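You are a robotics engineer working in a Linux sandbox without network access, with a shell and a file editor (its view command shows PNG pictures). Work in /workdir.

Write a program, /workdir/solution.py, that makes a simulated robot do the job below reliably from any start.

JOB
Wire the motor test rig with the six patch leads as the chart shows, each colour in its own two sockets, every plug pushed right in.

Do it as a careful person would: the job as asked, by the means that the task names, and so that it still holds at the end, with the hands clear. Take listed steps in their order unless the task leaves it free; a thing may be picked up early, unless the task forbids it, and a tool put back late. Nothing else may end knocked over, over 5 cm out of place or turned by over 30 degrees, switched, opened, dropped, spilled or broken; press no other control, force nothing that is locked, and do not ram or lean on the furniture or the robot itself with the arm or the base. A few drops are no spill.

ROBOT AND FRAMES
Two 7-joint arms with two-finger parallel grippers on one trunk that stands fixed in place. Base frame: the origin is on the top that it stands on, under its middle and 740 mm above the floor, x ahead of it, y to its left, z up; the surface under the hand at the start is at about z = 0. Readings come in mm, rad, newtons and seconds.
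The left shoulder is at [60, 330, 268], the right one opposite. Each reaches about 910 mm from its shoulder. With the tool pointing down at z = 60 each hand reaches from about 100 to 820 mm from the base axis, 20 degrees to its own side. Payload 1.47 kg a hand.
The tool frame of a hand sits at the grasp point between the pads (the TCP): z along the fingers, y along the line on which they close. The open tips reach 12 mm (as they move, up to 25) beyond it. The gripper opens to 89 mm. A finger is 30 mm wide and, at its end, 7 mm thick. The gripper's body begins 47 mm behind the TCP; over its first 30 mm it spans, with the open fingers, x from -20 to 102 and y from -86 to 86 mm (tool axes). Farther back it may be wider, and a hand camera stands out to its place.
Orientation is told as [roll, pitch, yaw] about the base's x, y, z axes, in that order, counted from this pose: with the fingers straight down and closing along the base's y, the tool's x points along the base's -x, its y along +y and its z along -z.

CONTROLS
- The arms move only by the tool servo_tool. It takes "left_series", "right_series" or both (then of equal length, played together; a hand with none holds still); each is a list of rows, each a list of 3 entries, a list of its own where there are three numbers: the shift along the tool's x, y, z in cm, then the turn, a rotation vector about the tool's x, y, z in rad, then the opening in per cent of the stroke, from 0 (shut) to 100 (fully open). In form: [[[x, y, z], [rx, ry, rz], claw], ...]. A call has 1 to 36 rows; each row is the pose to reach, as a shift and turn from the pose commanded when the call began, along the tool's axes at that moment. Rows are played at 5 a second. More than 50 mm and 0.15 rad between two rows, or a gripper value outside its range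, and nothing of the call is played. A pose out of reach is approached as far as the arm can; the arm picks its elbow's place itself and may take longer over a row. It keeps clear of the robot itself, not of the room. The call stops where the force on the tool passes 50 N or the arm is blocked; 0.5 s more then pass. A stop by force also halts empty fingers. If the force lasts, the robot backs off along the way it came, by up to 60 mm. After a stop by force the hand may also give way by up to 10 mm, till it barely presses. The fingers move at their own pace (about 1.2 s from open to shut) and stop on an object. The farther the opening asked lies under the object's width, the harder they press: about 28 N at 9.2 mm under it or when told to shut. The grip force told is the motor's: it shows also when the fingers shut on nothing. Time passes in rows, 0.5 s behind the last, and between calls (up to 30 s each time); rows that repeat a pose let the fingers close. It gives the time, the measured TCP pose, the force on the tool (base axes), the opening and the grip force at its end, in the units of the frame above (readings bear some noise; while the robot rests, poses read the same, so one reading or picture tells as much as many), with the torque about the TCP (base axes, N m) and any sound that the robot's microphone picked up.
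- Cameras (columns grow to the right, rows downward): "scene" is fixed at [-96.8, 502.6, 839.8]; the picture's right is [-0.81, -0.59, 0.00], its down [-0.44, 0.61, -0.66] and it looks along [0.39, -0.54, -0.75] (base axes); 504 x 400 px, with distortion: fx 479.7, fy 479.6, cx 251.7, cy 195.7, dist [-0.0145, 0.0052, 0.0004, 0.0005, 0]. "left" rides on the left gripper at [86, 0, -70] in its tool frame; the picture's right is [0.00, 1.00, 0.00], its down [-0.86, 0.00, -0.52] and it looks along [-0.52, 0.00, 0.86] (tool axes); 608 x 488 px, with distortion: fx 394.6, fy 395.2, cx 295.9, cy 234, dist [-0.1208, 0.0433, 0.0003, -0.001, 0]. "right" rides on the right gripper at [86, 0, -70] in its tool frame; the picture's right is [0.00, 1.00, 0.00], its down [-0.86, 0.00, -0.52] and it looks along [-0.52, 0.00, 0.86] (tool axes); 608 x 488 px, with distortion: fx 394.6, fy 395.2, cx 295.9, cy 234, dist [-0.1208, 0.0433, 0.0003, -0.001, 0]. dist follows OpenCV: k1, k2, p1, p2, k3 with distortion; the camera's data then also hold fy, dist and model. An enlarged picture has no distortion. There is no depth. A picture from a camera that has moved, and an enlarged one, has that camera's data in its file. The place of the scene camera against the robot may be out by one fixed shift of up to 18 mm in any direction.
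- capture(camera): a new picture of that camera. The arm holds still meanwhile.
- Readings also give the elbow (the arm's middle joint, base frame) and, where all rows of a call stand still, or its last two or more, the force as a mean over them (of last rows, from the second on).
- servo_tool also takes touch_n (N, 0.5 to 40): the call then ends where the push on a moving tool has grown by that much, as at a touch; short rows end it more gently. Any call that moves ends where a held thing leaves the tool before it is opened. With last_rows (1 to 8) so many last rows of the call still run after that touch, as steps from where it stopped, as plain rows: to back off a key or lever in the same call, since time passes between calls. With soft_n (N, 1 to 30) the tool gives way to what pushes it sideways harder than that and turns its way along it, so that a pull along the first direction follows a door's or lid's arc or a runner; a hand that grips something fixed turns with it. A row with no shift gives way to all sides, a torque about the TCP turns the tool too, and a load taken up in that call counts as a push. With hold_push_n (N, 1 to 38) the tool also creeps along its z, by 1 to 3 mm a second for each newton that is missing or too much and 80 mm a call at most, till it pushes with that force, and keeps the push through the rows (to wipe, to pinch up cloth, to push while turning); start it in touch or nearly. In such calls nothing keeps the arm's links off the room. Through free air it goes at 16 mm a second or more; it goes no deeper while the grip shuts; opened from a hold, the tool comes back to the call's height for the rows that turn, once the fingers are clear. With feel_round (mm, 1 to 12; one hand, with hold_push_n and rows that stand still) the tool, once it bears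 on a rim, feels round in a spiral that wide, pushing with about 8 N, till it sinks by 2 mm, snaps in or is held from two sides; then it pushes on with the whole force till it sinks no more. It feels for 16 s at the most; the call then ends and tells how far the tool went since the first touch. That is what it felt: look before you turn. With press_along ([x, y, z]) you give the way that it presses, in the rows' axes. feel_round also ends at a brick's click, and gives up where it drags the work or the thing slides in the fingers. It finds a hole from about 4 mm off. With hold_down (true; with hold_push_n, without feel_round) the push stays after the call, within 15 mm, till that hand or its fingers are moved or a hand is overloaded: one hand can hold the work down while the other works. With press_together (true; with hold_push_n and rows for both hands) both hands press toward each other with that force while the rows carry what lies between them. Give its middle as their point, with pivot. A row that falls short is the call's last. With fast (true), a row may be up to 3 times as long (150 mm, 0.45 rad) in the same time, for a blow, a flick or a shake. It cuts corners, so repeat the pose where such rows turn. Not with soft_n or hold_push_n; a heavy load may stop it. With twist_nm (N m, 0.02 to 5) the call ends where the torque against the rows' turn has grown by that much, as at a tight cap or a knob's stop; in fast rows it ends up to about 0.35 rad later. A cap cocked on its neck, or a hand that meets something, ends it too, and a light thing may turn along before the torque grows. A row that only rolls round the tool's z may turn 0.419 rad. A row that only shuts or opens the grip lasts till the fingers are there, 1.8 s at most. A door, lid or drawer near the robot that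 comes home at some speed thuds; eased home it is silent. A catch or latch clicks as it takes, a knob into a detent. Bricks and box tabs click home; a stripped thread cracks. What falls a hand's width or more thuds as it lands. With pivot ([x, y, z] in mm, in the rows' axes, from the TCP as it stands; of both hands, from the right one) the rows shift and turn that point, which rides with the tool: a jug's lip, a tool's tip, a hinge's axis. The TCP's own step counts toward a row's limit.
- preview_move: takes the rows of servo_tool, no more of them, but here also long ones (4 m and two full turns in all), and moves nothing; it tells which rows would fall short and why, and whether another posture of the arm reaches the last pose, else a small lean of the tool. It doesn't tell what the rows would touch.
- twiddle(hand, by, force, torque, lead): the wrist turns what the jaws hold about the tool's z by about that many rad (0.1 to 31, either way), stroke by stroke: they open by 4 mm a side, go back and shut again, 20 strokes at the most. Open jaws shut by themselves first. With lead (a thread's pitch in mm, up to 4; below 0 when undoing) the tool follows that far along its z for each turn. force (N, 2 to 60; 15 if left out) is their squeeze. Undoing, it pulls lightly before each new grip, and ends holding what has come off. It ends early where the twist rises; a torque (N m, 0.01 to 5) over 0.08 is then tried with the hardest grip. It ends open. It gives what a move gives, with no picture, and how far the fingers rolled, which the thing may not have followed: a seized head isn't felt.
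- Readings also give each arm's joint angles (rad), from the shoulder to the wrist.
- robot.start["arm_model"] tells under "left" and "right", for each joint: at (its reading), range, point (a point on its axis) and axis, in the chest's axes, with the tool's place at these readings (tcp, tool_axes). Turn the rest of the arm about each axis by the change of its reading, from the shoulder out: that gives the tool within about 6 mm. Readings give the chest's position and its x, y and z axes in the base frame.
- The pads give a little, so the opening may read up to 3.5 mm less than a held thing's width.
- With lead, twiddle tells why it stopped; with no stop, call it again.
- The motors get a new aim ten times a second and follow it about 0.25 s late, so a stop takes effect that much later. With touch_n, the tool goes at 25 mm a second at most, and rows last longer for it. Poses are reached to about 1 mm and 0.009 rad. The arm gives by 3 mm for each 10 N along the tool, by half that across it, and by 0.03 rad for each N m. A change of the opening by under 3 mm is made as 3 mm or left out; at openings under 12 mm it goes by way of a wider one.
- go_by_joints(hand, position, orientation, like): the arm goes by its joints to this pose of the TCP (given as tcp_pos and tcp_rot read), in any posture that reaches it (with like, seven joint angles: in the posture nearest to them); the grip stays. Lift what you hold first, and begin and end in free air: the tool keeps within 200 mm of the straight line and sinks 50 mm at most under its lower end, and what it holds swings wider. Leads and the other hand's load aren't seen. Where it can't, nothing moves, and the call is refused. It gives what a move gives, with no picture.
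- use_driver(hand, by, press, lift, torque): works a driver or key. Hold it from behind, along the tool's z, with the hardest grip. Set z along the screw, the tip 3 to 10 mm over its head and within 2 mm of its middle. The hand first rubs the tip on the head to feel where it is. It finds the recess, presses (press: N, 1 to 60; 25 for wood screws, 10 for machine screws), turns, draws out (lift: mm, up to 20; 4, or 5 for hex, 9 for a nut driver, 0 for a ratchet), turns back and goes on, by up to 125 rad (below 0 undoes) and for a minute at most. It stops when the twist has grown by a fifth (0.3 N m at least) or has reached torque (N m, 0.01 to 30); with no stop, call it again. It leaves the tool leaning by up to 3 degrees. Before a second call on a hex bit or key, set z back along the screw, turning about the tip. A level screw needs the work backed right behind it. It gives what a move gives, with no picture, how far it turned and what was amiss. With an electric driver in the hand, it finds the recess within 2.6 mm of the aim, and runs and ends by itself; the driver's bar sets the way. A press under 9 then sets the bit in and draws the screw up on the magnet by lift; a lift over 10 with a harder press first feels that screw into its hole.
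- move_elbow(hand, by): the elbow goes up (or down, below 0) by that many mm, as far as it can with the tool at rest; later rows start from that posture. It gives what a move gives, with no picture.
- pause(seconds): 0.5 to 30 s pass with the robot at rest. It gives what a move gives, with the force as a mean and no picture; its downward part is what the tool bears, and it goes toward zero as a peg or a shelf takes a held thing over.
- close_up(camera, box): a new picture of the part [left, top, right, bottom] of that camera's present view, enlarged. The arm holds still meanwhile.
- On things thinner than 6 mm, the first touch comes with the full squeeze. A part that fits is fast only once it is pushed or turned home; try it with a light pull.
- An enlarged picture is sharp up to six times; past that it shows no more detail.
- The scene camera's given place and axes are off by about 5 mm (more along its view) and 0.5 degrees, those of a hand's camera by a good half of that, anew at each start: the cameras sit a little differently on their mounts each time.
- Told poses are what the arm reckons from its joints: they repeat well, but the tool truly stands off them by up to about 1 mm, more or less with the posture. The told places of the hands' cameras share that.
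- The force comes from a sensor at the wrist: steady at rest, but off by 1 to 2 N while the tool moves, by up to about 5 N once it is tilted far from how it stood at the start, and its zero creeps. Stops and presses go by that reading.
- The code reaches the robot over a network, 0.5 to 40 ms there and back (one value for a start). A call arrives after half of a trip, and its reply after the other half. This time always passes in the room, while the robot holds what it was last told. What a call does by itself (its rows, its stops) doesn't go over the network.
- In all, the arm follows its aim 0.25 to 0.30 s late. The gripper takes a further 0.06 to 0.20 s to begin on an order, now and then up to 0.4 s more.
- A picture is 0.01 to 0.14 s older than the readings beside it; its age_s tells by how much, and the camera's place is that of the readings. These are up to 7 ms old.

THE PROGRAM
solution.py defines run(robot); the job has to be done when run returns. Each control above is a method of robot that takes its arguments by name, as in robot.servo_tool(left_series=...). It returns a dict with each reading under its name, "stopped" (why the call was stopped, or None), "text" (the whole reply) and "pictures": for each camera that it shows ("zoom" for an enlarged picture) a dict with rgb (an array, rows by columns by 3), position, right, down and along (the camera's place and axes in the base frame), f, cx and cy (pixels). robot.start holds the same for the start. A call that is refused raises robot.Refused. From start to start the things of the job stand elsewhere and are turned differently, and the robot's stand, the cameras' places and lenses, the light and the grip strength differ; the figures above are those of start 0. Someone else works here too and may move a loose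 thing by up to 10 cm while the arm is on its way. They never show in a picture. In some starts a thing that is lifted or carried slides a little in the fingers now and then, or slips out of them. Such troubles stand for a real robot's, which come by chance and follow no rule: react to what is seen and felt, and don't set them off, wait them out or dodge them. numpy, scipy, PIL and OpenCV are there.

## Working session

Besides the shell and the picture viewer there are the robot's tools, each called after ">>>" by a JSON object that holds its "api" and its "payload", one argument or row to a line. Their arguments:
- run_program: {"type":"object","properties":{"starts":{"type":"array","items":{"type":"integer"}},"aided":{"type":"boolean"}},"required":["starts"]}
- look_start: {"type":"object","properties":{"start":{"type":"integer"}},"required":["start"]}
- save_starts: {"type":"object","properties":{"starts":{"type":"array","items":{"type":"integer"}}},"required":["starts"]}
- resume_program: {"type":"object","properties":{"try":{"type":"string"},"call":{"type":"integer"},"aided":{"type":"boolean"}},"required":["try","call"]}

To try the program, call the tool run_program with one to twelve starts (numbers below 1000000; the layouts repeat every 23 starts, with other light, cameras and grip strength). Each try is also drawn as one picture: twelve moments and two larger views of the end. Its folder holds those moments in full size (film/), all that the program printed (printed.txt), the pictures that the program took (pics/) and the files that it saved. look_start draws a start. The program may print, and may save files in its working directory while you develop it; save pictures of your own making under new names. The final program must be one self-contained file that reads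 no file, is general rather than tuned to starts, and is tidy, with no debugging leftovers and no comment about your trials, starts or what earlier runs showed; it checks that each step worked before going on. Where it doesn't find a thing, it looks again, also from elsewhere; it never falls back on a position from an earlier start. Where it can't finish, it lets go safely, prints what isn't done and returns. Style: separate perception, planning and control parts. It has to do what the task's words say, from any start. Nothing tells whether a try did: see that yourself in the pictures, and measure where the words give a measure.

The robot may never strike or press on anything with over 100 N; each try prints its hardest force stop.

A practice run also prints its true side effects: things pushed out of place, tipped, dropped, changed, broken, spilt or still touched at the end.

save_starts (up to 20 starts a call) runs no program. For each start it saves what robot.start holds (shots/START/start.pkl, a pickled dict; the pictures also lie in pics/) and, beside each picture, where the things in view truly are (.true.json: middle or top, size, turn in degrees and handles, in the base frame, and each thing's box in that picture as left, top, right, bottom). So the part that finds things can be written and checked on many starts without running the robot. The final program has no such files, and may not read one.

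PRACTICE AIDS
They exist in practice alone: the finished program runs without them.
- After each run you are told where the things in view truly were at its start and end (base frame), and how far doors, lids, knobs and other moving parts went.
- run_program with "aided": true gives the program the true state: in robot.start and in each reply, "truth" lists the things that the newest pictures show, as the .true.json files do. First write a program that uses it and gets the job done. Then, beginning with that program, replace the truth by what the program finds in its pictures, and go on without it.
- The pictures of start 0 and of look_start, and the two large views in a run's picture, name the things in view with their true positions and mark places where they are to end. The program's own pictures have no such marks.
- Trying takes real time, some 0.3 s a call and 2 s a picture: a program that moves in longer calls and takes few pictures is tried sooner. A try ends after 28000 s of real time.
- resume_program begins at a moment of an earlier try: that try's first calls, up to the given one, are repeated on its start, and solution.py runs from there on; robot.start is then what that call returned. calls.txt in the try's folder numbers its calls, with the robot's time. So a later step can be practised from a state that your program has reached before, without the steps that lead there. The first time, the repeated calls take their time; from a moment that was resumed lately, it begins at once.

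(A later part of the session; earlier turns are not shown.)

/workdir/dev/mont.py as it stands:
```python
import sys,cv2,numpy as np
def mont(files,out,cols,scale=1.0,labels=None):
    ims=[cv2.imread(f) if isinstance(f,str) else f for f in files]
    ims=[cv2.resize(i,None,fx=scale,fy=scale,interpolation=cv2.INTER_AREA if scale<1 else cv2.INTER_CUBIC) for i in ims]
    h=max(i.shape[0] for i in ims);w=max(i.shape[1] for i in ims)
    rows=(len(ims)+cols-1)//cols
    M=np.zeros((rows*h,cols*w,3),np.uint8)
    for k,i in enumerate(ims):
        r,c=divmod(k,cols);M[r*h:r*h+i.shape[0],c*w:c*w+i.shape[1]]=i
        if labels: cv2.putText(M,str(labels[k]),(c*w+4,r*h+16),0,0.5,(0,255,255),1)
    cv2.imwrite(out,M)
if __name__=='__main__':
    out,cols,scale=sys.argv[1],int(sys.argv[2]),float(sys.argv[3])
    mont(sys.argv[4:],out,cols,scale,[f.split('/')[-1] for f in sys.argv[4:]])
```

```bash
cd /workdir; cat src/e_leads.py; cat dev/dbg.py; cat dev/rec.py dev/main.py dev/lim.py
```

```text
# ======================================================================
# Perception: finding the leads
# ======================================================================

COLOURS = ("red", "black", "white", "yellow", "blue", "green")
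GREYS = ("black", "white")
SURE_SCORE = 0.55
LAMP_COLOUR = np.array([1.07, 1.0, 0.9], np.float32)


def disc(radius):
    return cv2.getStructuringElement(cv2.MORPH_ELLIPSE, (2 * max(1, int(round(radius))) + 1,) * 2)


def log_colours(rgb):
    return np.log(np.asarray(rgb, np.float32) / LAMP_COLOUR + 8.0)


def hue_likeness(log):
    """How much each pixel looks like each of the four coloured leads."""
    redness, blueness = log[..., 0] - log[..., 1], log[..., 2] - log[..., 1]
    return {"red": sigmoid((redness - 0.62) / 0.07),
            "yellow": (sigmoid((-blueness - 0.74) / 0.06) * sigmoid((0.3 - np.abs(redness - 0.18)) / 0.04)
                       * sigmoid((log[..., 0] - 4.2) / 0.1)),
            "blue": sigmoid((blueness - 0.46) / 0.035),
            "green": sigmoid((-redness - blueness - 0.5) / 0.08) * sigmoid((-redness - 0.2) / 0.05)}


def lead_maps(view, px_per_mm):
    """For each colour, where a lead of it stands out from its ground, and where one could be at all."""
    log = log_colours(cv2.GaussianBlur(view.rgb, (0, 0), 0.8))
    salient = hue_likeness(log)
    plain = 1 - np.max(list(salient.values()), 0)
    shrink = min(1.0, 1.5 / px_per_mm)

    def ground(image, operation):
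        small = cv2.resize(image, None, fx=shrink, fy=shrink, interpolation=cv2.INTER_AREA)
        return cv2.resize(cv2.morphologyEx(small, operation, disc(11 * px_per_mm * shrink)), image.shape[::-1])

    least, most = log.min(-1), log.max(-1)
    bright = np.percentile(most, 90)
    possible = {**salient, "black": plain * sigmoid((bright - 0.65 - most) / 0.1),
                "white": plain * sigmoid((least - bright + 0.95) / 0.1) * sigmoid((0.42 - (most - least)) / 0.04)}
    salient["black"] = possible["black"] * sigmoid((ground(most, cv2.MORPH_CLOSE) - most - 0.45) / 0.08)
    salient["white"] = possible["white"] * sigmoid((least - ground(least, cv2.MORPH_OPEN) - 0.17) / 0.04)
    return salient, possible


def cast(view, uv, rig, lift=0.0):
    """Where pixels' rays meet the table or what stands on it, all raised by `lift`; and whether that is an upright face."""
    rays = view.rays(uv)
    eye, local = rig.to_local(view.position), rays @ rig.axes
    local = np.where(np.abs(local) < 1e-6, 1e-6, local)
    depth = np.where(local[..., 2] < 0, (lift - eye[2]) / local[..., 2], 1e4)
    upright = np.zeros(depth.shape, bool)
    for x0, x1, y0, y1, top in SURFACES:
        a, b = (np.array([x0, y0, -1.0]) - eye) / local, (np.array([x1, y1, top + lift]) - eye) / local
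        entries = np.minimum(a, b)
        entry = entries.max(-1)
        hit = (entry < np.maximum(a, b).min(-1)) & (entry > 0) & (entry < depth)
        depth, upright = np.where(hit, entry, depth), np.where(hit, entries[..., 2] < entry, upright)
    return view.position + depth[..., None] * rays, upright


def ground_map(view, rig):
    """For each pixel, the point of the table or the rig that it shows, and whether that is on an upright face."""
    coarse = grid(np.arange(0, view.size[1], 4), np.arange(0, view.size[0], 4))[:, ::-1] + 1.5
    ground = np.column_stack(cast(view, coarse, rig)).astype(np.float32)
    return cv2.resize(ground.reshape(-(-view.size[1] // 4), -1, 4), tuple(view.size))


def blobs(view, salient, px_per_mm, most):
    """Pixel places of the strongest spots of about a plug's size."""
    shrink = 1.0 / px_per_mm
    small = cv2.resize(salient, None, fx=shrink, fy=shrink, interpolation=cv2.INTER_AREA)
    inside, around = (cv2.filter2D(small, -1, ring_kernel(*radii, 1.0)) for radii in ((-1, 5.5), (19, 25)))
    thick = cv2.GaussianBlur(np.clip(inside - 0.55, 0, None), (0, 0), 3.5) * np.clip(1 - 2.0 * around, 0, 1)
    rows, columns = np.nonzero((thick == cv2.dilate(thick, disc(7))) & (thick > 0.035))
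    order = np.argsort(-thick[rows, columns])[:most]
    return (np.c_[columns, rows][order] + 0.5) / shrink - 0.5


def plug_frames():
    """Frames spread over all the ways that a plug can lie."""
    frames = []
    for tilt in np.radians([0, 22, 45, 62, 77, 90, 108, 130, 155, 180]):
        for azimuth in np.linspace(0, 2 * np.pi, max(1, int(round(22 * np.sin(tilt)))), endpoint=False):
            pin, side = np.sin(tilt) * level(azimuth) - np.cos(tilt) * UP, level(azimuth + np.pi / 2)
            boots = turn(np.arange(14)[:, None] * np.pi / 7 * pin) @ side
            frames += [np.c_[boot, np.cross(pin, boot), pin] for boot in boots]
    return np.array(frames)


PLUG_FRAMES = plug_frames()


def fit_plug(views, possible, middles, tries):
    """The best fitting plug whose body's middle is near one of the places given."""
    fitter = PlugFitter(views, possible, middles[0])
    frames = np.tile(PLUG_FRAMES, (len(middles), 1, 1))
    origins = np.repeat(middles, len(PLUG_FRAMES), 0) - BODY_MIDDLE * frames[:, :, 2]
    return fitter.best_twin(fitter.best_twin(fitter.best_of(origins, frames, 1.8, tries)))


def find_plugs(view, room, colours):
    """The plugs that one view shows, roughly placed."""
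    rig = room.rig
    scale = view.px_per_mm(cast(view, view.size / 2, rig)[0])
    salient, possible = lead_maps(view, scale)
    salient["black"] = salient["black"] * (1 - ground_map(view, rig)[..., 3])
    plugs = []
    for colour in colours:
        for uv in blobs(view, salient[colour], scale, 8):
            middle = cast(view, uv, rig, BODY_RADIUS)[0]
            if view.contains(uv, 8 * scale) and room.is_open_ground(view.position, middle):
                near = middle + lifted(grid([0, -3, 3], [0, -3, 3]), 0)
                plug = fit_plug([view], [possible[colour]], near, 6)
                plug = plug.moved(view.position + (plug.origin - view.position)
                                  * (middle - view.position)[2] / (plug.middle - view.position)[2] - plug.origin)
                in_socket = np.linalg.norm((rig.to_base(SOCKET_POINTS) - middle)[:, :2], axis=1).min() < 16
                if colour == "black" and (rig.height(middle) == BOARD_Z or in_socket and abs(plug.pin[2]) > 0.8):
                    plug.score -= 0.2
                plugs.append((colour, plug))
    return plugs


def triangulate(views, salient, near):
    """The middle of the spot of a lead's colour near a place, as two or more views show it."""
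    offsets = grid(np.arange(-14, 15, 2), np.arange(-14, 15, 2), np.arange(-24, 37, 2))
    points = near + offsets[near[2] + offsets[:, 2] > 3]
    merit = np.exp(-0.5 * (((points - near) / [25, 25, 45]) ** 2).sum(1))
    for view, image in zip(views, salient):
        scale = view.px_per_mm(near)
        shrink = min(1.0, 2.0 / scale)
        small = cv2.resize(image, None, fx=shrink, fy=shrink, interpolation=cv2.INTER_AREA)
        merit *= sample(cv2.GaussianBlur(small, (0, 0), 5.5 * scale * shrink), view.project(points) * shrink) + 0.05
    return points[merit.argmax()]


def settled(plug, rig):
    """The plug set down on the surface, if it was measured to lie about on it."""
    skin = plug.skin()
    gap = (skin[:, 2] - rig.height(skin, -1.5)).min()
    return plug.moved(-gap * UP) if -3.0 < gap < 1.3 else plug


def near_pose(plug, shift, spin):
    """A prior for the fitter that keeps a plug within about `shift` mm and `spin` rad of a pose."""
    return lambda origin, frame: np.r_[(origin - plug.origin) / shift, turn_between(plug.frame, frame) / spin]


class StandingPlugFitter(PlugFitter):
    """Fits a plug that stands in a socket, right home or not."""

    def telling(self, points, parts):
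        return (parts != FACE) & (points[..., 2] > PANEL_Z + 0.5)

    def fit(self, socket):
        def in_socket(origin, frame):
            return np.r_[np.cross(socket - origin, frame[:, 2]) / 1.0, frame[:2, 2] / 0.1]

        plugs = [seated_plug(socket + proud * UP, boot) for proud, boot in grid(range(0, 14, 2), np.arange(36) * np.pi / 18)]
        return self.best_of(np.array([p.origin for p in plugs]), np.array([p.frame for p in plugs]), 1.8, 5, in_socket)


class HeldPlugFitter(PlugFitter):
    """Fits a plug between the fingers of the tool at a pose, by what shows of it in a view from the side."""

    INSIDE = grid([-3.5, 0, 3.5], [-3.5, 0, 3.5], [-12, -6, 0, 4, 7.5])

    def __init__(self, view, colour, pose):
        super().__init__([view], [lead_maps(view, view.px_per_mm(pose[:3]))[1][colour]], pose[:3])
        self.pose, self.tool = pose, frames_of(pose)

    def shown(self, points):
        """Which points no finger hides."""
        eye = (self.views[0].position - self.pose[:3]) @ self.tool
        rays = (points - self.pose[:3]) @ self.tool - eye
        fingers = hand_boxes(2 * BODY_RADIUS)[:10]
        shown = np.ones(points.shape[:-1], bool)
        for box in fingers[fingers[:, 2] * eye[1] > 0]:
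            a, b = (box[0::2] - 0.7 - eye) / rays, (box[1::2] + 0.7 - eye) / rays
            shown &= np.minimum(a, b).max(-1) > np.maximum(a, b).min(-1)
        return shown

    def telling(self, points, parts):
        return np.isin(parts, (BODY, HEAD, FOOT, PIN)) & self.shown(points)

    def colour_share(self, origins, frames):
        points = self.INSIDE @ frames.transpose(0, 2, 1) + origins[:, None]
        shown = self.shown(points)
        return ((sample(self.possible[0], self.views[0].project(points)) * shown).sum(1) + 1) / (shown.sum(1) + 1.5)

    def fit(self, held):
        """The plug in the tool's axes; `held` is how it should sit there."""
        expected, closing = held.carried_to(self.pose), self.tool[:, 1]

        def between_pads(origin, frame):
            return np.r_[(origin - self.pose[:3]) @ closing / 0.1, frame[:, 2] @ closing / 0.005,
                         frame[:, 1] @ expected.boot / 0.1]

        across, along, swing = grid(np.arange(-10.5, 11, 1.5), np.arange(-6, 13, 2), np.radians(np.arange(-35, 36, 5))).T
        origins = expected.origin + np.c_[across, along] @ [np.cross(closing, expected.pin), expected.pin]
        frames = turn(swing[:, None] * closing) @ expected.frame
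        return self.best_of(origins, frames, 1.5, 8, between_pads).seen_from(self.pose)
import pickle,glob,time,sys,os
sys.path.insert(0,'/workdir/dev')
from mont import mont
for _f in sorted(glob.glob('/workdir/src/*.py')): exec(compile(open(_f).read(),_f,'exec'))
np.set_printoptions(precision=2,suppress=True,linewidth=200)
def draw_plug(view,plug,im=None,col=(0,255,0)):
    im=view.rgb[...,::-1].copy() if im is None else im
    _,uv,n,l,parts=PlugFitter.outline(PlugFitter.__new__(PlugFitter),view,plug.origin[None],plug.frame[None],1.0)
    for p,w in zip(uv[0],l[0]):
        if w>0: cv2.circle(im,(int(round(p[0])),int(round(p[1]))),1,col,-1)
    return im
def load_run(d):
    """The recorder's log with the pixels put back (lazily)."""
    log=pickle.load(open(d+'/log.pkl','rb')); files=sorted((f for f in glob.glob(d+'/pics/*.png') if not f.split('/')[-1].startswith('000_')),key=lambda f:int(f.split('/')[-1].split('_')[0]))
    k=0
    for name,kw,o in log:
        if isinstance(o,str): continue
        for c,p in o['pictures'].items():
            if name=='start': p['file']=f'{d}/pics/000_{c}.png'
            elif k<len(files): p['file']=files[k]; k+=1
    return log
def pic(entry):
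    p=dict(list(entry[2]['pictures'].values())[0]); p['rgb']=cv2.imread(p['file'])[...,::-1].copy(); return p
def run_views(d):
    """Calibrated views of a recorded run: rig, {log index: View}, log."""
    log=load_run(d); K={h:Kinematics(log[0][2],h) for h in HANDS}; q={}; at={}
    for i,e in enumerate(log):
        if isinstance(e[2],str): continue
        for h in HANDS:
            if h+'_joint angles' in e[2]: q[h]=np.array(e[2][h+'_joint angles'])
        if e[0] in('capture','close_up') and e[1]['camera'] in HANDS: at[i]=(e[1]['camera'],q[e[1]['camera']])
    if not os.path.exists(d+'/cal2.pkl'):
        place=pickle.load(open(d+'/cal.pkl','rb'))[0]; rig=Rig(*place); looks=[]
        for i,(h,j) in at.items():
            if log[i][0]=='capture':
                p=pic(log[i]); seen=sight_sockets(View(p),rig)
                if len(seen)>=5: looks.append((h,j,p,seen))
        rig,cal,mis=calibrate(looks,rig,K); pickle.dump((rig.place,{h:c.errors for h,c in cal.items()}),open(d+'/cal2.pkl','wb')); print(d,rig.place,round(mis,2),len(looks))
    place,err=pickle.load(open(d+'/cal2.pkl','rb')); cal={h:Calibration(K[h],err[h]) for h in HANDS}
    def view(i): v=cal[at[i][0]].view(pic(log[i]),at[i][1]); v.hand,v.joints=at[i]; return v
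    return Rig(*place),view,log
def run_room(d):
    rig,view,log=run_views(d); K={h:Kinematics(log[0][2],h) for h in HANDS}; room=Room(rig,K,{h:np.array(log[0][2][h+'_joint angles']) for h in HANDS})
    marks=pickle.load(open(d+'/cal.pkl','rb'))[2]
    room.chart=locate_chart(view([m for m in marks if m[1]=='chart'][0][0]),rig)[0]
    return room,view,log,marks
def tcentre(p): return p.origin+4*p.boot+5*p.pin
import types
sys.modules['sol']=types.ModuleType('sol'); sys.modules['sol'].__dict__.update(globals())
def debug(*a,**k): pass
def plain_room(xy,d='/workdir/runs/029_start12'):
    st=pickle.load(open(d+'/log.pkl','rb'))[0][2]; K={h:Kinematics(st,h) for h in HANDS}
    room=Room(Rig(xy[0],xy[1],0),K,{h:np.array(st[h+'_joint angles']) for h in HANDS})
    room.chart=Chart(room.rig.to_base([147.,0,0]),0)
    for h in HANDS:
        j,c=parking_choices(room,h); room.joints[h]=j[c.argmin()]
    return room
LAYOUTS=[(330,-15),(330,-65),(330,-115),(280,-115),(280,-165),(330,-215),(280,-265),(330,-315)]
WIRING={'red':('+12 V','IN'),'black':('0 V','GROUND'),'white':('PULSE','SPEED'),'yellow':('POWER','OUT'),'blue':('OUT A','PLUS'),'green':('OUT B','MINUS')}
def fake_job(xy):
    room=plain_room(xy); cell=Cell.__new__(Cell); cell.room=room; cell.parked=set(HANDS); cell.rng=np.random.default_rng(0)
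    cell.arms=types.SimpleNamespace(kinematics=room.kinematics,joints=room.joints)
    j=Job.__new__(Job); j.cell=cell; j.arms=cell.arms; j.wiring=WIRING; j.lookout=Lookout(cell); j.seated={}; j.standing={}; j.failed_grasps=[]; j.failed_landings=[]; j.tries=dict.fromkeys(COLOURS,0)
    return j
class _U(pickle.Unpickler):
    def persistent_load(s,p): return None
def undump(f): return _U(open(f,'rb')).load()

import pickle, time
np.set_printoptions(precision=3, suppress=True, linewidth=200)
class Recorder:
    """Logs every call without the pixels."""
    def __init__(s, robot):
        s.robot, s.start, s.Refused, s.log = robot, robot.start, robot.Refused, []
        s.note('start', {}, robot.start)
    def note(s, name, kw, o):
        e = {k: v for k, v in o.items() if k not in ('pictures',)}
        e['pictures'] = {c: {k: v for k, v in p.items() if k != 'rgb'} for c, p in o.get('pictures', {}).items()}
        s.log.append((name, kw, e)); s.last = o
    def save(s): pickle.dump(s.log, open('log.pkl', 'wb'))
    def __getattr__(s, name):
        def call(**kw):
            try: o = getattr(s.robot, name)(**kw)
            except s.Refused as r:
                print('REFUSED', name, r); s.log.append((name, kw, str(r))); raise
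            s.note(name, kw, o)
            if name == 'go_by_joints':
                d = np.abs(np.array(o[kw['hand'] + '_joint angles']) - kw['like']).max()
                if d > 0.2: print('swing off by', round(d, 2), np.array(kw['like']), np.array(o[kw['hand'] + '_joint angles']))
            return o
        return call
import traceback, sys, types, io, os
_sol=sys.modules['sol']=types.ModuleType('sol')
for _k,_v in list(globals().items()):
    if isinstance(_v,type) and _v.__module__==Plug.__module__ and _v is not Plug: _v.__module__='sol'; setattr(_sol,_k,_v)
Plug.__module__='sol'; _sol.Plug=Plug
class _P(pickle.Pickler):
    def persistent_id(s,o): return 'robot' if isinstance(o,(Recorder,View)) else None
def _dump(name,obj):
    try:
        with open(f'{name}{len(_R[0].log)-1:04d}.pkl','wb') as f: _P(f).dump(obj)
    except Exception as e: print('dump failed',e)
_R=[None]; _n=[0]; _out=open('dbg.txt','w')
def print(*a,**k): _out.write(' '.join(map(str,a))+'\n'); _out.flush()
def debug(*a, plug=None, views=(), rig=None, dump=None):
    r=_R[0]; extra=''
    if dump is not None: _dump(a[0],dump)
    if plug is None and len(views):
        _n[0]+=1; cv2.imwrite(f'd{_n[0]:03d}_{a[0]}.jpg',cv2.resize(views[0].rgb[...,::-1],(400,320),interpolation=cv2.INTER_AREA)); extra=f'd{_n[0]:03d}'
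    if plug is not None:
        _n[0]+=1; ims=[]
        for v in views:
            im=v.rgb[...,::-1].copy(); _,uv,n,l,parts=PlugFitter.outline(PlugFitter.__new__(PlugFitter),v,plug.origin[None],plug.frame[None],1.0)
            for p,w in zip(uv[0],l[0]):
                if w>0: cv2.circle(im,(int(round(p[0])),int(round(p[1]))),2,(0,255,0),-1)
            ims.append(cv2.resize(im,(400,320),interpolation=cv2.INTER_AREA))
        cv2.imwrite(f'd{_n[0]:03d}_{a[0]}.jpg',np.hstack(ims))
        extra=f"d{_n[0]:03d} at {rig.to_local(plug.origin).round(1)} tilt {np.degrees(plug.tilt):.0f} boot {np.degrees(np.arcsin(plug.boot[2])):.0f} score {plug.score:.2f}"
    print(f"[{len(r.log)-1} {r.clock():.0f}s]",*[np.round(x,2) if isinstance(x,np.ndarray) else x for x in a],extra)
Recorder.clock=lambda s: next(e[2]['clock'] for e in s.log[::-1] if not isinstance(e[2],str) and 'clock' in e[2])
_enl=Arms.enlarged
def _e(s,*a): s.last_view=_enl(s,*a); return s.last_view
Arms.enlarged=_e
def _timed(name):
    f=globals()[name]
    def g(*a,**k):
        _dump(name,a); t=time.process_time(); o=f(*a,**k); t=time.process_time()-t
        if t>6: debug('slow',name,round(t))
        return o
    globals()[name]=g
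for _k in ('plan_catch','plan_descent','plan_lift','plan_finish') [:3]: _timed(_k)
_st=Job.step
def _s(s): return _st(s) if _R[0].clock()<LIMIT else False
Job.step=_s
def run(robot):
    r=_R[0]=Recorder(robot); job=None; t0=time.time()
    try:
        job=set_up(r)
        pickle.dump((job.cell.rig.place,{h:c.errors for h,c in job.arms.calibrations.items()}),open('cal2.pkl','wb'))
        job.wire(); job.finish()
    except BaseException: print(traceback.format_exc()[-900:])
    S=job.seats.values() if job else []
    end=f'END {sum(s.home for s in S)} checked {sum(not s.checks_left for s in S)} sim {round(r.clock())} real {round(time.time()-t0)} cpu {round(time.process_time())}'
    print(end); sys.stdout.write(end+'\n'); r.save()
LIMIT=4500
```

```bash
cd /workdir; grep -n "hanging\|lift\|Setback\|IN \|SEATED\|search" runs/038_start49/dbg.txt | cut -c1-190 | head -90; ls runs/038_start49/*.jpg | head -50 | xargs -n1 basename | tr '\n' ' '
```

```text
3:[90 199s] search red (-107,349,23)0.72 (106,348,22)0.68 | black (-10,273,25)0.73 (149,230,5)0.53 | white (41,277,25)0.75 (-144,300,6)0.70 | yellow (-164,-257,7)0.78 (27,-290,28)0.63 | blue
6:[99 214s] lift red left plug 0.7 [426.96 282.2   50.79  -0.    -0.     3.14] 
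9:[122 256s] hanging red [ -11.  -22. -155.] d003 at [ 16.   96.2 285.6] tilt 85 boot 85 score 0.58
16:[151 321s] IN red IN 
18:[167 339s] SEATED IN 1 
19:Setback: the right arm has no way to get there
24:[208 397s] IN red +12 V 
26:[223 412s] SEATED +12 V 2 
27:[229 420s] search yellow (-164,-257,6)0.75 (29,-295,28)0.55 | blue (-82,-324,25)0.80 (15,-279,23)0.75 | green (5,-359,26)0.84 (207,-347,3)0.71 ['blue>yellow', 'yellow>blue'] 
32:[249 447s] lift green right plug 4.4 [ 330.57 -412.21   49.04   -0.     -0.5    -1.26] 
35:[272 485s] hanging green [  -5.   20. -149.] d009 at [ 44.5  78.9 286.3] tilt 84 boot 84 score 0.60
42:[300 541s] IN green OUT B 
44:[318 561s] SEATED OUT B 3 
49:Setback: the pin didn't go into the socket
53:[356 627s] IN green MINUS 
55:[374 646s] SEATED MINUS 4 
56:[378 648s] search yellow (-164,-258,7)0.80 (26,-293,28)0.59 | blue (-82,-323,25)0.77 (15,-273,27)0.62 ['blue>yellow'] 
61:[397 672s] lift blue right plug 2.2 [ 337.39 -338.7    64.46   -0.18   -0.14    1.9 ] 
64:[421 713s] hanging blue [  23.   -3. -110.] d016 at [ 76.4  41.3 325.8] tilt 68 boot -66 score 0.56
68:Setback: the blue plug doesn't hang where it should
69:[450 775s] hanging blue [  18.  -12. -113.] d018 at [ 67.   22.7 321.7] tilt 74 boot -66 score 0.53
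75:Setback: the left hand fell 6 mm and 0.01 rad short: None
77:Setback: the left hand fell 6 mm and 0.01 rad short: None
79:Setback: the left hand fell 5 mm and 0.01 rad short: None
81:Setback: the left hand fell 5 mm and 0.00 rad short: None
86:Setback: the pin didn't go into the socket
87:[516 923s] hanging blue [   6.   24. -118.] d020 at [ 31.3  98.8 315. ] tilt 22 boot -7 score 0.44
91:Setback: the blue plug doesn't hang where it should
92:[549 1006s] hanging blue [  13.   15. -116.] d022 at [ 58.2  79.8 318.2] tilt 45 boot -45 score 0.45
96:Setback: the blue plug doesn't hang where it should
97:[580 1082s] hanging blue [   8.   25. -119.] d024 at [ 40.8  97.6 313.4] tilt 19 boot -15 score 0.37
98:Setback: no plug is to be seen on the hanging blue lead
99:[599 1124s] hanging blue [  13.  -18. -117.] d025 at [  9.2  11.5 316.3] tilt 45 boot -39 score 0.40
100:Setback: no plug is to be seen on the hanging blue lead
101:[618 1164s] hanging blue [   9.   20. -123.] d026 at [ 43.5  91.3 310. ] tilt 20 boot 0 score 0.40
102:Setback: no plug is to be seen on the hanging blue lead
103:[643 1208s] search yellow [] 
104:[704 1268s] search yellow (-53,305,27)0.68 (24,226,4)0.67 [] 
109:[724 1294s] lift yellow left pinch 4.5 [264.65 257.21  49.49   0.    -0.35   2.14] 
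112:[747 1356s] hanging yellow [   1.   26. -106.] d030 at [ 53.6 111.5 339.8] tilt 59 boot 57 score 0.40
113:Setback: no plug is to be seen on the hanging yellow lead
114:[765 1391s] hanging yellow [  11.  -12. -116.] d031 at [  0.4  92.7 330.9] tilt 60 boot 60 score 0.43
118:[798 1452s] hanging yellow [ -11.    3. -141.] d033 at [  4.6  76.  287.8] tilt 102 boot 37 score 0.34
119:Setback: no plug is to be seen on the hanging yellow lead
120:[818 1492s] hanging yellow [   8.    1. -137.] d034 at [ 47.7  24.5 292.9] tilt 103 boot 18 score 0.35
121:Setback: no plug is to be seen on the hanging yellow lead
122:[837 1529s] hanging yellow [  -2.    2. -139.] d035 at [  9.2  77.8 289.8] tilt 91 boot 58 score 0.47
125:Setback: the yellow plug doesn't hang where it should
126:[868 1589s] hanging yellow [   0.    5. -136.] d037 at [ 27.3  82.2 293. ] tilt 79 boot 64 score 0.40
127:Setback: no plug is to be seen on the hanging yellow lead
128:[888 1626s] hanging yellow [  -2.   -3. -140.] d038 at [ 23.7  13.6 289.3] tilt 95 boot 59 score 0.45
133:Setback: the left hand fell 6 mm and 0.01 rad short: None
134:[927 1702s] hanging yellow [  -2.   -1. -140.] d040 at [  1.4  71.9 289.4] tilt 99 boot 41 score 0.56
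137:Setback: the yellow plug doesn't hang where it should
138:[961 1764s] hanging yellow [  -1.   -5. -137.] d042 at [ 36.2  67.1 291.8] tilt 89 boot 57 score 0.36
139:Setback: no plug is to be seen on the hanging yellow lead
140:[980 1806s] hanging yellow [   5.    6. -137.] d043 at [ 23.7  22.  292. ] tilt 93 boot 62 score 0.34
141:Setback: no plug is to be seen on the hanging yellow lead
142:[999 1845s] hanging yellow [   5.    6. -135.] d044 at [ 37.9  77.3 296.7] tilt 130 boot -16 score 0.28
143:Setback: no plug is to be seen on the hanging yellow lead
144:[1019 1885s] search black (-10,273,26)0.72 (150,230,5)0.67 | white (41,276,25)0.74 (-145,300,5)0.71 | blue ['white>black', 'black>white'] 
147:[1029 1907s] lift black left plug 2.6 [490.53 175.94  28.48   0.    -0.79  -2.19] 
150:[1051 1943s] hanging black [  12.  -22. -130.] d047 at [ 55.7  83.2 307.2] tilt 20 boot 19 score 0.71
158:[1084 2013s] IN black GROUND 
160:[1097 2029s] SEATED GROUND 5 
164:[1122 2063s] IN black 0 V 
166:[1139 2080s] SEATED 0 V 6 
167:[1144 2083s] search white (43,289,25)0.72 (-146,299,5)0.69 | blue [] 
170:[1153 2100s] lift white right plug 4.0 [373.78 211.93  49.62  -0.    -0.46   1.59] 
173:Setback: the right hand fell 72 mm and 0.09 rad short: stopped in row 10 (right hand): the held thing left the tool; the commanded pose is now the measured one
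174:[1173 2138s] search white (8,227,7)0.81 (-166,305,5)0.74 | blue [] 
179:[1192 2166s] lift white left cable 5.8 [165.31 209.61  31.07  -0.    -0.6    1.66] 
181:Setback: the fingers shut to 0.0 mm
182:[1209 2205s] search white (10,227,7)0.80 (-154,321,5)0.66 | blue [] 
187:[1231 2242s] lift white right pinch 5.4 [350.59 185.46  44.79   0.     0.    -2.01] 
189:[1255 2295s] hanging white [  26.   -2. -133.] d056 at [ 11.2  44.5 302.6] tilt 42 boot 25 score 0.61
193:[1288 2351s] hanging white [  -0.   20. -128.] d058 at [ -1.9  99.4 294.1] tilt 95 boot 67 score 0.67
200:[1316 2404s] IN white SPEED 
202:[1331 2421s] SEATED SPEED 7 
206:[1354 2450s] IN white PULSE 
208:[1369 2466s] SEATED PULSE 8 
209:[1375 2471s] search blue [] 
210:[1426 2518s] search blue (-60,-228,8)0.68 (-22,-334,27)0.56 [] 
215:[1448 2550s] lift blue right pinch 5.2 [ 303.94 -387.41   51.35    0.25   -0.35    2.12] 
218:[1471 2599s] hanging blue [ -36.    4. -135.] d064 at [-44.7  39.3 313.3] tilt 99 boot 36 score 0.72
222:[1503 2651s] hanging blue [   8.   11. -125.] d066 at [ 49.7  72.7 312.5] tilt 29 boot 1 score 0.65
230:[1532 2706s] IN blue PLUS 
232:Setback: the blue plug is not home in PLUS
237:[1575 2760s] IN blue OUT A 
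239:[1590 2778s] SEATED OUT A 9 
d001_measure.jpg d002_drift.jpg d003_hanging.jpg d004_nearer.jpg d005_inspect.jpg d006_measure.jpg d007_measure.jpg d008_drift.jpg d009_hanging.jpg d010_nearer.jpg d011_inspect.jpg d012_inspect.jpg d013_measure.jpg d014_measure.jpg d015_drift.jpg d016_hanging.jpg d017_nearer.jpg d018_hanging.jpg d019_nearer.jpg d020_hanging.jpg d021_nearer.jpg d022_hanging.jpg d023_nearer.jpg d024_hanging.jpg d025_hanging.jpg d026_hanging.jpg d027_measure.jpg d028_measure.jpg d029_drift.jpg d030_hanging.jpg d031_hanging.jpg d032_nearer.jpg d033_hanging.jpg d034_hanging.jpg d035_hanging.jpg d036_nearer.jpg d037_hanging.jpg d038_hanging.jpg d039_nearer.jpg d040_hanging.jpg d041_nearer.jpg d042_hanging.jpg d043_hanging.jpg d044_hanging.jpg d045_measure.jpg d046_drift.jpg d047_hanging.jpg d048_nearer.jpg d049_inspect.jpg d050_measure.jpg 
```

```bash
cd /workdir; cat src/e_tangle.py; cat src/l_cell.py; cat src/k_control.py
```

```text
# ======================================================================
# Perception: what lies round a plug, and which lead lies on which
# ======================================================================

def cable_maps(view, px_per_mm):
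    """For each colour, where a lead surely is: shadows and sunlit bench are left out."""
    salient = lead_maps(view, px_per_mm)[0]
    log = log_colours(cv2.GaussianBlur(view.rgb, (0, 0), 0.8))
    most, least = log.max(-1), log.min(-1)
    dark = sigmoid((np.percentile(most, 70) - 0.85 - most) / 0.08) * sigmoid((0.34 - (most - least)) / 0.03)
    black = cv2.morphologyEx(salient["black"] * dark, cv2.MORPH_CLOSE, disc(1.0 * px_per_mm))
    return {**salient, "black": black, "white": salient["white"] * sigmoid((0.28 - (most - least)) / 0.02)}


def behind_plug(eye, points, plug, margin):
    """Whether each point's line of sight meets the plug, and whether it does so before the point."""
    local, eye = (points - plug.origin) @ plug.frame, (eye - plug.origin) @ plug.frame
    rays = unit(local - eye)
    meets = (_passes_cylinder(local, rays, 2, BODY_RADIUS + margin, BODY_TOP - margin, BODY_FOOT + margin)
             | _passes_cylinder(local, rays, 2, PIN_RADIUS + margin, BODY_FOOT, PIN_TIP + margin)
             | _passes_cylinder(local, rays, 0, 3.0 + margin, 0.0, BOOT_END))
    return meets, meets & (((local - BODY_MIDDLE * UP) * rays).sum(-1) > 0)


class Clutter:
    """The leads round a place as a map of heights, from two or more views. A plug that is named is left out,
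    and so are black and white on the rig's panels, which are printed in them."""

    CELL, REACH = 1.25, 45.0

    def __init__(self, views, rig, place, colour, plug=None):
        self.low = place[:2] - self.REACH
        ticks = np.arange(0, 2 * self.REACH, self.CELL)
        columns = self.low + grid(ticks, ticks)
        ground = rig.height(columns)
        levels = np.arange(max(ground.min(), place[2] - 45) + CABLE_RADIUS, place[2] + 32, 1.5)
        points = lifted(np.repeat(columns[:, None], len(levels), 1), levels)
        printed = within(BOARD, rig.to_local(lifted(columns, 0)), 4)
        filled = {c: (levels > ground[:, None] + 1.0) & ~(printed[:, None] & (c in GREYS)) for c in COLOURS}
        for i, view in enumerate(views):
            scale = view.px_per_mm(place)
            uv = view.project(points) + (scale * plug.slides[i] if plug else 0)
            meets, hidden = behind_plug(view.position, points, plug, 1.0) if plug else np.zeros(2, bool)
            for c, image in cable_maps(view, scale).items():
                image = cv2.dilate(cv2.erode(image, disc(0.7 * scale)), disc((1.3 if i else 0.7) * scale))
                there = (sample(image, uv) > 0.5) & view.contains(uv) & ~(meets if c in (colour, *GREYS) else hidden)
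                filled[c] &= there | (hidden & (i > 0))
        self.points = {c: points[filled[c]] for c in COLOURS}
        if plug:
            filled[colour] &= np.linalg.norm(points - plug.boot_end - 2 * plug.boot, axis=-1) > 8
        self.tops = (np.any(list(filled.values()), 0) * levels).max(1).reshape(len(ticks), -1).astype(np.float32)

    def heights(self, points, margin):
        """The height of the highest lead within `margin` of each point; zero where there is none."""
        tops = np.pad(cv2.dilate(self.tops, disc(margin / self.CELL)) if margin else self.tops, 1)
        cells = np.clip(np.round((points[..., :2] - self.low) / self.CELL).astype(int) + 1, 0, len(tops) - 1)
        return tops[cells[..., 0], cells[..., 1]]


def crossing_leads(view, room, colours):
    """The pairs of colours (upper, lower) where a view shows one lead cutting across another."""
    shrink = 2.0 / view.px_per_mm(cast(view, view.size / 2, room.rig)[0])

    def small(image):
        return cv2.resize(image, None, fx=shrink, fy=shrink, interpolation=cv2.INTER_AREA)

    ground, maps = small(ground_map(view, room.rig)), cable_maps(view, 2.0 / shrink)
    local = room.rig.to_local(ground[..., :3])
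    bench = ~within(TRAY, local) & (local[..., 1] > SIDE_WALL_Y) & (room.chart.distance(ground[..., :3]) > 5)
    plain = bench & (ground[..., 3] < 0.1) & ~within(BOARD, local, 4)
    masks = {c: ndimage.binary_opening((small(maps[c]) > 0.5) & (plain if c in GREYS else bench), disc(1)) for c in colours}
    pairs = set()
    for lower, mask in masks.items():
        bridged = np.zeros(mask.shape, bool)
        for way in level(np.arange(12) * np.pi / 12)[:, :2]:
            for gap in (6, 10, 16):
                steps = [np.round(sign * (gap + more) * way).astype(int) for sign in (1, -1) for more in (0, 4, 8)]
                bridged |= np.all([np.roll(mask, step, (0, 1)) for step in steps], 0)
        pairs |= {(upper, lower) for upper in masks if upper != lower and (bridged & masks[upper]).sum() > 12}
    return pairs


# ======================================================================
# Control: getting about the workstation and looking at things
# ======================================================================

class Cell:
    """The two arms in their room."""

    def __init__(self, arms):
        self.arms = arms
        self.rng = np.random.default_rng(0)
        self.parked = set()
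        rig, lead = locate_rig([View(picture) for picture in arms.robot.start["pictures"].values()])
        if lead < 1.2:
            rig, lead = locate_rig([View(arms.picture(camera)) for camera in ("scene",) + HANDS])
        if lead < 1.1:
            raise Setback("the rig is not to be seen")
        self.room = Room(rig, arms.kinematics, arms.joints)

    @property
    def rig(self):
        return self.room.rig

    def go(self, hand, goal):
        """Brings an arm through free air to a posture, or to one near it of the same pose. Tells whether it could."""
        path = []
        for _ in range(8):
            if np.abs(self.arms.joints[hand] - goal).max() < 0.01:
                return True
            path = path or free_path(self.room, hand, goal, self.rng)
            self.parked.discard(hand)
            aim = self.arms.swing(hand, path[0]) if path else None
            if aim is None:
                break
            off = np.abs(self.arms.joints[hand] - aim).max()
            if np.allclose(aim, goal):
                if off < 0.3:
                    return True
                break
            path = [] if off > 0.06 else path[int(np.allclose(aim, path[0])):]
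        self.room.refused[hand] = self.room.refused[hand][-5:] + [goal]
        return False

    def go_to_best(self, hand, joints, costs):
        for k in np.argsort(costs)[:4]:
            if np.isfinite(costs[k]) and self.go(hand, joints[k]):
                return
        raise Setback(f"the {hand} arm has no way to get there")

    def park(self, hand):
        if hand not in self.parked:
            self.go_to_best(hand, *parking_choices(self.room, hand))
            self.parked.add(hand)

    def park_both(self):
        for hand in HANDS * 2:
            with contextlib.suppress(Setback):
                self.park(hand)

    def room_for(self, hand):
        return self.room if other_hand(hand) in self.parked else cleared_for(self.room, hand)

    def hands_for(self, point):
        """Both hands, the handier for a place first."""
        return sorted(HANDS, key=lambda hand: np.linalg.norm((point - self.arms.kinematics[hand].shoulder)[:2])
                      + 150 * (hand in self.parked))

    def aim_camera(self, points, distance, **wishes):
        """Brings the camera of either hand to look at some points, and returns that hand."""
        choices = []
        for hand in self.hands_for(np.atleast_2d(points).mean(0)):
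            joints, costs = look_choices(self.room_for(hand), hand, points, distance, **wishes)
            choices.append((costs.min(initial=np.inf) + 2.0 * len(choices), hand, joints, costs))
            if choices[0][0] < 5.0:
                break
        for _, hand, joints, costs in sorted(choices, key=lambda choice: choice[0]):
            try:
                self.park(other_hand(hand))
                self.go_to_best(hand, joints, costs)
                return hand
            except Setback:
                continue
        raise Setback("neither camera can be brought there")

    def sight_sockets_from_round_about(self, hand):
        """Looks at the sockets in widely different postures: (hand, joints, picture, sightings) for each look."""
        self.park(other_hand(hand))
        sockets = self.rig.to_base(SOCKET_POINTS)
        sockets = sockets[np.argsort(np.abs(sockets[:, 1] - self.arms.kinematics[hand].shoulder[1]))]
        groups, looks = (sockets[:6], sockets[3:9], sockets[6:]), []
        for number in range(15):
            toward = unit(0.45 * level(2.4 * number) - UP)
            joints, costs = look_choices(self.room, hand, groups[number % 3], 260.0, toward)
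            for _, earlier, _, _ in looks:
                costs += 5.0 * np.exp(-((joints - earlier) ** 2).sum(1) / 3.0)
            if len(looks) == 7 or costs.min(initial=np.inf) > 9.0:
                continue
            try:
                self.go_to_best(hand, joints, costs)
            except Setback:
                continue
            picture = self.arms.picture(hand)
            seen = sight_sockets(View(picture), self.rig)
            if len(seen) >= 5:
                looks.append((hand, self.arms.joints[hand], picture, seen))
        if len(looks) < 3:
            raise Setback(f"the {hand} camera doesn't find the sockets")
        return looks

    def calibrate(self):
        """Measures the rig's place and what the arms and their cameras are off by."""
        looks = [look for hand in HANDS for look in self.sight_sockets_from_round_about(hand)]
        rig, self.arms.calibrations, misfit = calibrate(looks, self.rig, self.arms.kinematics)
        debug("calib", rig.place, round(misfit, 2), [len(s[3]) for s in looks])
        if misfit > 2.0:
            raise Setback("the sockets seen don't fit the rig")
        self.room = Room(rig, self.arms.kinematics, self.arms.joints)

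    def read_wiring(self):
        """Finds the chart, and reads from it the two sockets of each colour."""
        guess, views = Chart(self.rig.to_base([180.0, 0.0, 0.0]), self.rig.place[2]), []
        points = guess.drawn(grid([-150, 0, 140], [-230, 0, 230]))
        for _ in range(4):
            views.append(self.arms.view(self.aim_camera(points, 480.0, toward=-guess.facing, unlike=views)))
            chart, share = locate_chart(views[-1], self.rig)
            wiring = read_chart(views[-1], chart) if share > 0.8 else None
            if wiring:
                self.room.chart = chart
                return wiring
        raise Setback("the chart can't be read")


# ======================================================================
# Control: the robot's tools, with the latest readings
# ======================================================================

STROKE = 89.0
YIELDING = np.array([0.4, 0.4, 0.36])  # mm for each newton


class Setback(Exception):
    """A step didn't work; the job decides what to try next."""


class Arms:
    def __init__(self, robot):
        self.robot = robot
        self.kinematics = {hand: Kinematics(robot.start, hand) for hand in HANDS}
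        self.calibrations = {hand: Calibration(self.kinematics[hand]) for hand in HANDS}
        self.told_poses, self.poses, self.joints, self.openings, self.forces = {}, {}, {}, {}, {}
        self._read(robot.start)
        self.claws = {hand: float(np.clip(100 * self.openings[hand] / STROKE, 0, 100)) for hand in HANDS}

    def _read(self, reply):
        self.swaying = False
        for hand in HANDS:
            if hand + "_tcp_pos" in reply:
                self.told_poses[hand] = np.r_[reply[hand + "_tcp_pos"], reply[hand + "_tcp_rot"]]
                self.joints[hand] = np.array(reply[hand + "_joint angles"], float)
                self.poses[hand] = self.calibrations[hand].pose(self.told_poses[hand], self.joints[hand])
                self.openings[hand] = reply[hand + "_opening"]
                self.forces[hand] = np.array(reply[hand + "_ft_force"], float)
        return reply

    def play(self, routes, **options):
        """Plays equally long routes of closely spaced poses, one for each hand that moves; returns the last reply."""
        for first in range(0, max(map(len, routes.values())), 22):
            series = {}
            for hand, route in routes.items():
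                now, part = self.poses[hand], np.asarray(route[first:first + 22])
                frame = frames_of(now)
                shifts, turns = (part[:, :3] - now[:3]) @ frame / 10, turn_between(frame, frames_of(part))
                series[hand + "_series"] = [[shift.tolist(), spin.tolist(), self.claws[hand]] for shift, spin in zip(shifts, turns)]
            try:
                reply = self._read(self.robot.servo_tool(**series, **options))
            except self.robot.Refused as refusal:
                raise Setback(f"a move was refused: {refusal}") from refusal
            if reply["stopped"]:
                break
        return reply

    def follow(self, hand, route, opening=None, **options):
        if opening is not None:
            self.claws[hand] = float(np.clip(100 * opening / STROKE, 0, 100))
        return self.play({hand: route}, **options)

    def move(self, hand, goal, step=35.0, **options):
        """A straight move, in rows of `step` mm at most."""
        return self.follow(hand, straight_route(self.poses[hand], goal, step), **options)

    def reach_together(self, ways, step=30.0):
        """Takes one hand or both through free air by way of some poses, and checks that they got there."""
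        routes = {hand: [self.poses[hand]] for hand in ways}
        for goals in zip(*ways.values()):
            count = max(len(straight_route(route[-1], goal, step)) for route, goal in zip(routes.values(), goals))
            for route, goal in zip(routes.values(), goals):
                route += list(straight_route(route[-1], goal, step, count))
        reply = self.play({hand: route[1:] for hand, route in routes.items()})
        for hand, route in routes.items():
            miss = np.linalg.norm(self.poses[hand][:3] - route[-1][:3])
            slant = np.linalg.norm(turn_between(frames_of(self.poses[hand]), frames_of(route[-1])))
            if miss > 4.0 or slant > 0.05:
                raise Setback(f"the {hand} hand fell {miss:.0f} mm and {slant:.2f} rad short: {reply['stopped']}")

    def reach_through(self, hand, poses, step=30.0):
        self.reach_together({hand: poses}, step)

    def wait(self, seconds):
        self._read(self.robot.pause(seconds=seconds))

    def push(self, hand, force, unloaded):
        """One step toward a straight downward push. The hand gives way to side loads, which would wedge a pin."""
        excess = self.forces[hand] - unloaded - force * UP
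        return self.follow(hand, [shifted(self.poses[hand], np.clip(YIELDING * excess, -3.5, [3.5, 3.5, 10.0]))])

    def set_opening(self, hand, opening):
        return self.follow(hand, [self.poses[hand]], opening)

    def swing(self, hand, joints):
        """A straight move of the joints; a long or refused one is cut short. Returns its aim, or None."""
        start = self.joints[hand]
        longest = min(1.0, 1.7 / (np.abs(joints - start).max() + 1e-9))
        for share in (longest, longest / 2, longest / 4):
            aim = start + share * (joints - start)
            tcp, tool, _, _ = self.kinematics[hand].forward(aim[None])
            pose = pose_of(tcp[0], tool[0])
            try:
                reply = self._read(self.robot.go_by_joints(hand=hand, position=pose[:3].tolist(),
                                                           orientation=pose[3:].tolist(), like=aim.tolist()))
            except self.robot.Refused:
                continue
            self.swaying = True
            if reply["stopped"]:
                raise Setback(f"the {hand} arm was stopped: {reply['stopped']}")
            return aim
        return None

    def picture(self, camera, box=None):
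        if self.swaying:
            self.wait(0.5)
        if box is None:
            return self.robot.capture(camera=camera)["pictures"][camera]
        return self.robot.close_up(camera=camera, box=[int(round(edge)) for edge in box])["pictures"]["zoom"]

    def view(self, hand):
        return self.calibrations[hand].view(self.picture(hand), self.joints[hand])

    def camera(self, hand):
        """The hand's camera as it stands now, without a new picture."""
        pose = self.told_poses[hand]
        right, down, along = (frames_of(pose) @ CAMERA_AXES).T
        place = dict(position=carried(pose, CAMERA_PLACE[None])[0], right=right, down=down, along=along)
        return self.calibrations[hand].view({**self.robot.start["pictures"][hand], **place}, self.joints[hand])

    def enlarged(self, hand, points, border):
        """An enlarged view of the points, with a border in mm round them."""
        points, camera = np.atleast_2d(points), self.camera(hand)
        uv = camera.project(points)
        pad = border * camera.px_per_mm(points.mean(0))
        low, high = uv.min(0) - pad, uv.max(0) + pad
        half = np.clip(((high - low) / camera.size).max(), 1 / 6, 1.0) * camera.size / 2
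        centre = np.clip((low + high) / 2, half, camera.size - half)
        return self.calibrations[hand].view(self.picture(hand, np.r_[centre - half, centre + half]), self.joints[hand])
```

```bash
cd /workdir; python3 dev/mont.py view/a.png 1 0.9 runs/038_start49/d016_hanging.jpg runs/038_start49/d020_hanging.jpg runs/038_start49/d031_hanging.jpg runs/038_start49/d038_hanging.jpg; sed -n '240,400p' runs/038_start49/dbg.txt | grep  "hanging\|lift\|Setback\|IN \|SEATED\|search" | cut -c1-150
```

```text
[1599 2786s] lift blue right plug 2.8 [ 256.06 -233.34   75.32   -0.01    0.78   -1.29] 
[1624 2845s] IN blue PLUS 
Setback: there is no plug in PLUS
[1637 2859s] search blue (-75,-171,45)0.55 [] 
[1646 2873s] lift blue right plug 1.7 [ 293.18 -115.5    77.38    0.03    0.35    2.85] 
[1667 2912s] hanging blue [  -1.    3. -134.] d072 at [ 16.6  77.3 313.4] tilt 47 boot -2 score 0.54
Setback: the left hand fell 4 mm and 0.01 rad short: None
Setback: the left hand fell 4 mm and 0.01 rad short: None
Setback: the left hand fell 4 mm and 0.02 rad short: None
[1716 3028s] hanging blue [   5.   -4. -133.] d074 at [  3.4  19.6 315.4] tilt 45 boot -15 score 0.31
Setback: no plug is to be seen on the hanging blue lead
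[1738 3080s] hanging blue [ -12.    8. -124.] d075 at [ 37.7  63.9 325. ] tilt 46 boot -35 score 0.32
Setback: no plug is to be seen on the hanging blue lead
[1757 3125s] hanging blue [   1.   -7. -136.] d076 at [ -1.6  17.4 312.7] tilt 44 boot 27 score 0.46
Setback: the pin didn't go into the socket
[1800 3242s] IN blue PLUS 
Setback: there is no plug in PLUS
[1823 3276s] hanging blue [  18.  -11. -100.] d078 at [ 22.4  49.  327.4] tilt 56 boot 43 score 0.69
[1855 3334s] IN blue PLUS 
[1870 3350s] SEATED PLUS 9 
[1890 3377s] search blue (-69,-53,49)0.54 [] 
[1899 3387s] lift blue right plug 1.0 [ 256.38 -220.79   76.      0.03    0.36   -0.15] 
[1921 3426s] hanging blue [  26.   -5. -107.] d081 at [ 74.7  35.9 345. ] tilt 133 boot 26 score 0.63
[1954 3499s] IN blue OUT A 
Setback: the blue plug is not home in OUT A
[1994 3551s] IN blue PLUS 
[2010 3567s] SEATED PLUS 9 
[2019 3575s] lift blue right plug 0.4 [ 285.85 -112.33   76.33   -0.      0.35    2.72] 
[2052 3625s] IN blue OUT A 
Setback: the blue plug is not home in OUT A
[2077 3651s] lift blue right plug 1.1 [ 297.4  -113.67   79.95    0.01    0.01   -1.56] 
[2095 3683s] search blue (-56,-43,48)0.74 [] 
[2104 3692s] lift blue right plug 0.8 [ 260.13 -228.96   73.53    0.02    0.36   -0.81] 
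[2126 3729s] hanging blue [  0. -31. -81.] d091 at [ 21.1  46.3 352. ] tilt 116 boot 30 score 0.51
[2154 3801s] IN blue OUT A 
Setback: the blue plug is not home in OUT A
[2201 3855s] IN blue PLUS 
[2217 3872s] SEATED PLUS 9 
[2226 3880s] lift blue right plug 0.4 [ 305.92 -125.16   80.64   -0.01    0.62   -0.79] 
[2253 3922s] IN blue OUT A 
Setback: the blue plug is not home in OUT A
[2283 3952s] lift blue right plug 0.3 [ 300.61 -114.09   78.72    0.     -0.01   -2.3 ] 
[2301 3982s] search blue (-41,-47,46)0.74 [] 
[2310 3992s] lift blue right plug 0.7 [ 252.06 -211.34   73.29   -0.      0.33    1.49] 
[2336 4040s] search yellow | blue (102,-370,5)0.72 (136,-250,7)0.63 [] 
[2355 4071s] lift blue right pinch 2.3 [ 438.42 -451.03   44.71    0.      0.     -1.24] 
[2377 4116s] hanging blue [ 27.  -8. -98.] d103 at [ 69.1  61.4 354.6] tilt 123 boot 25 score 0.47
[2412 4192s] hanging blue [   0.  -24. -126.] d105 at [ -6.3  51.5 323.8] tilt 86 boot 54 score 0.72
[2442 4249s] IN blue PLUS 
```

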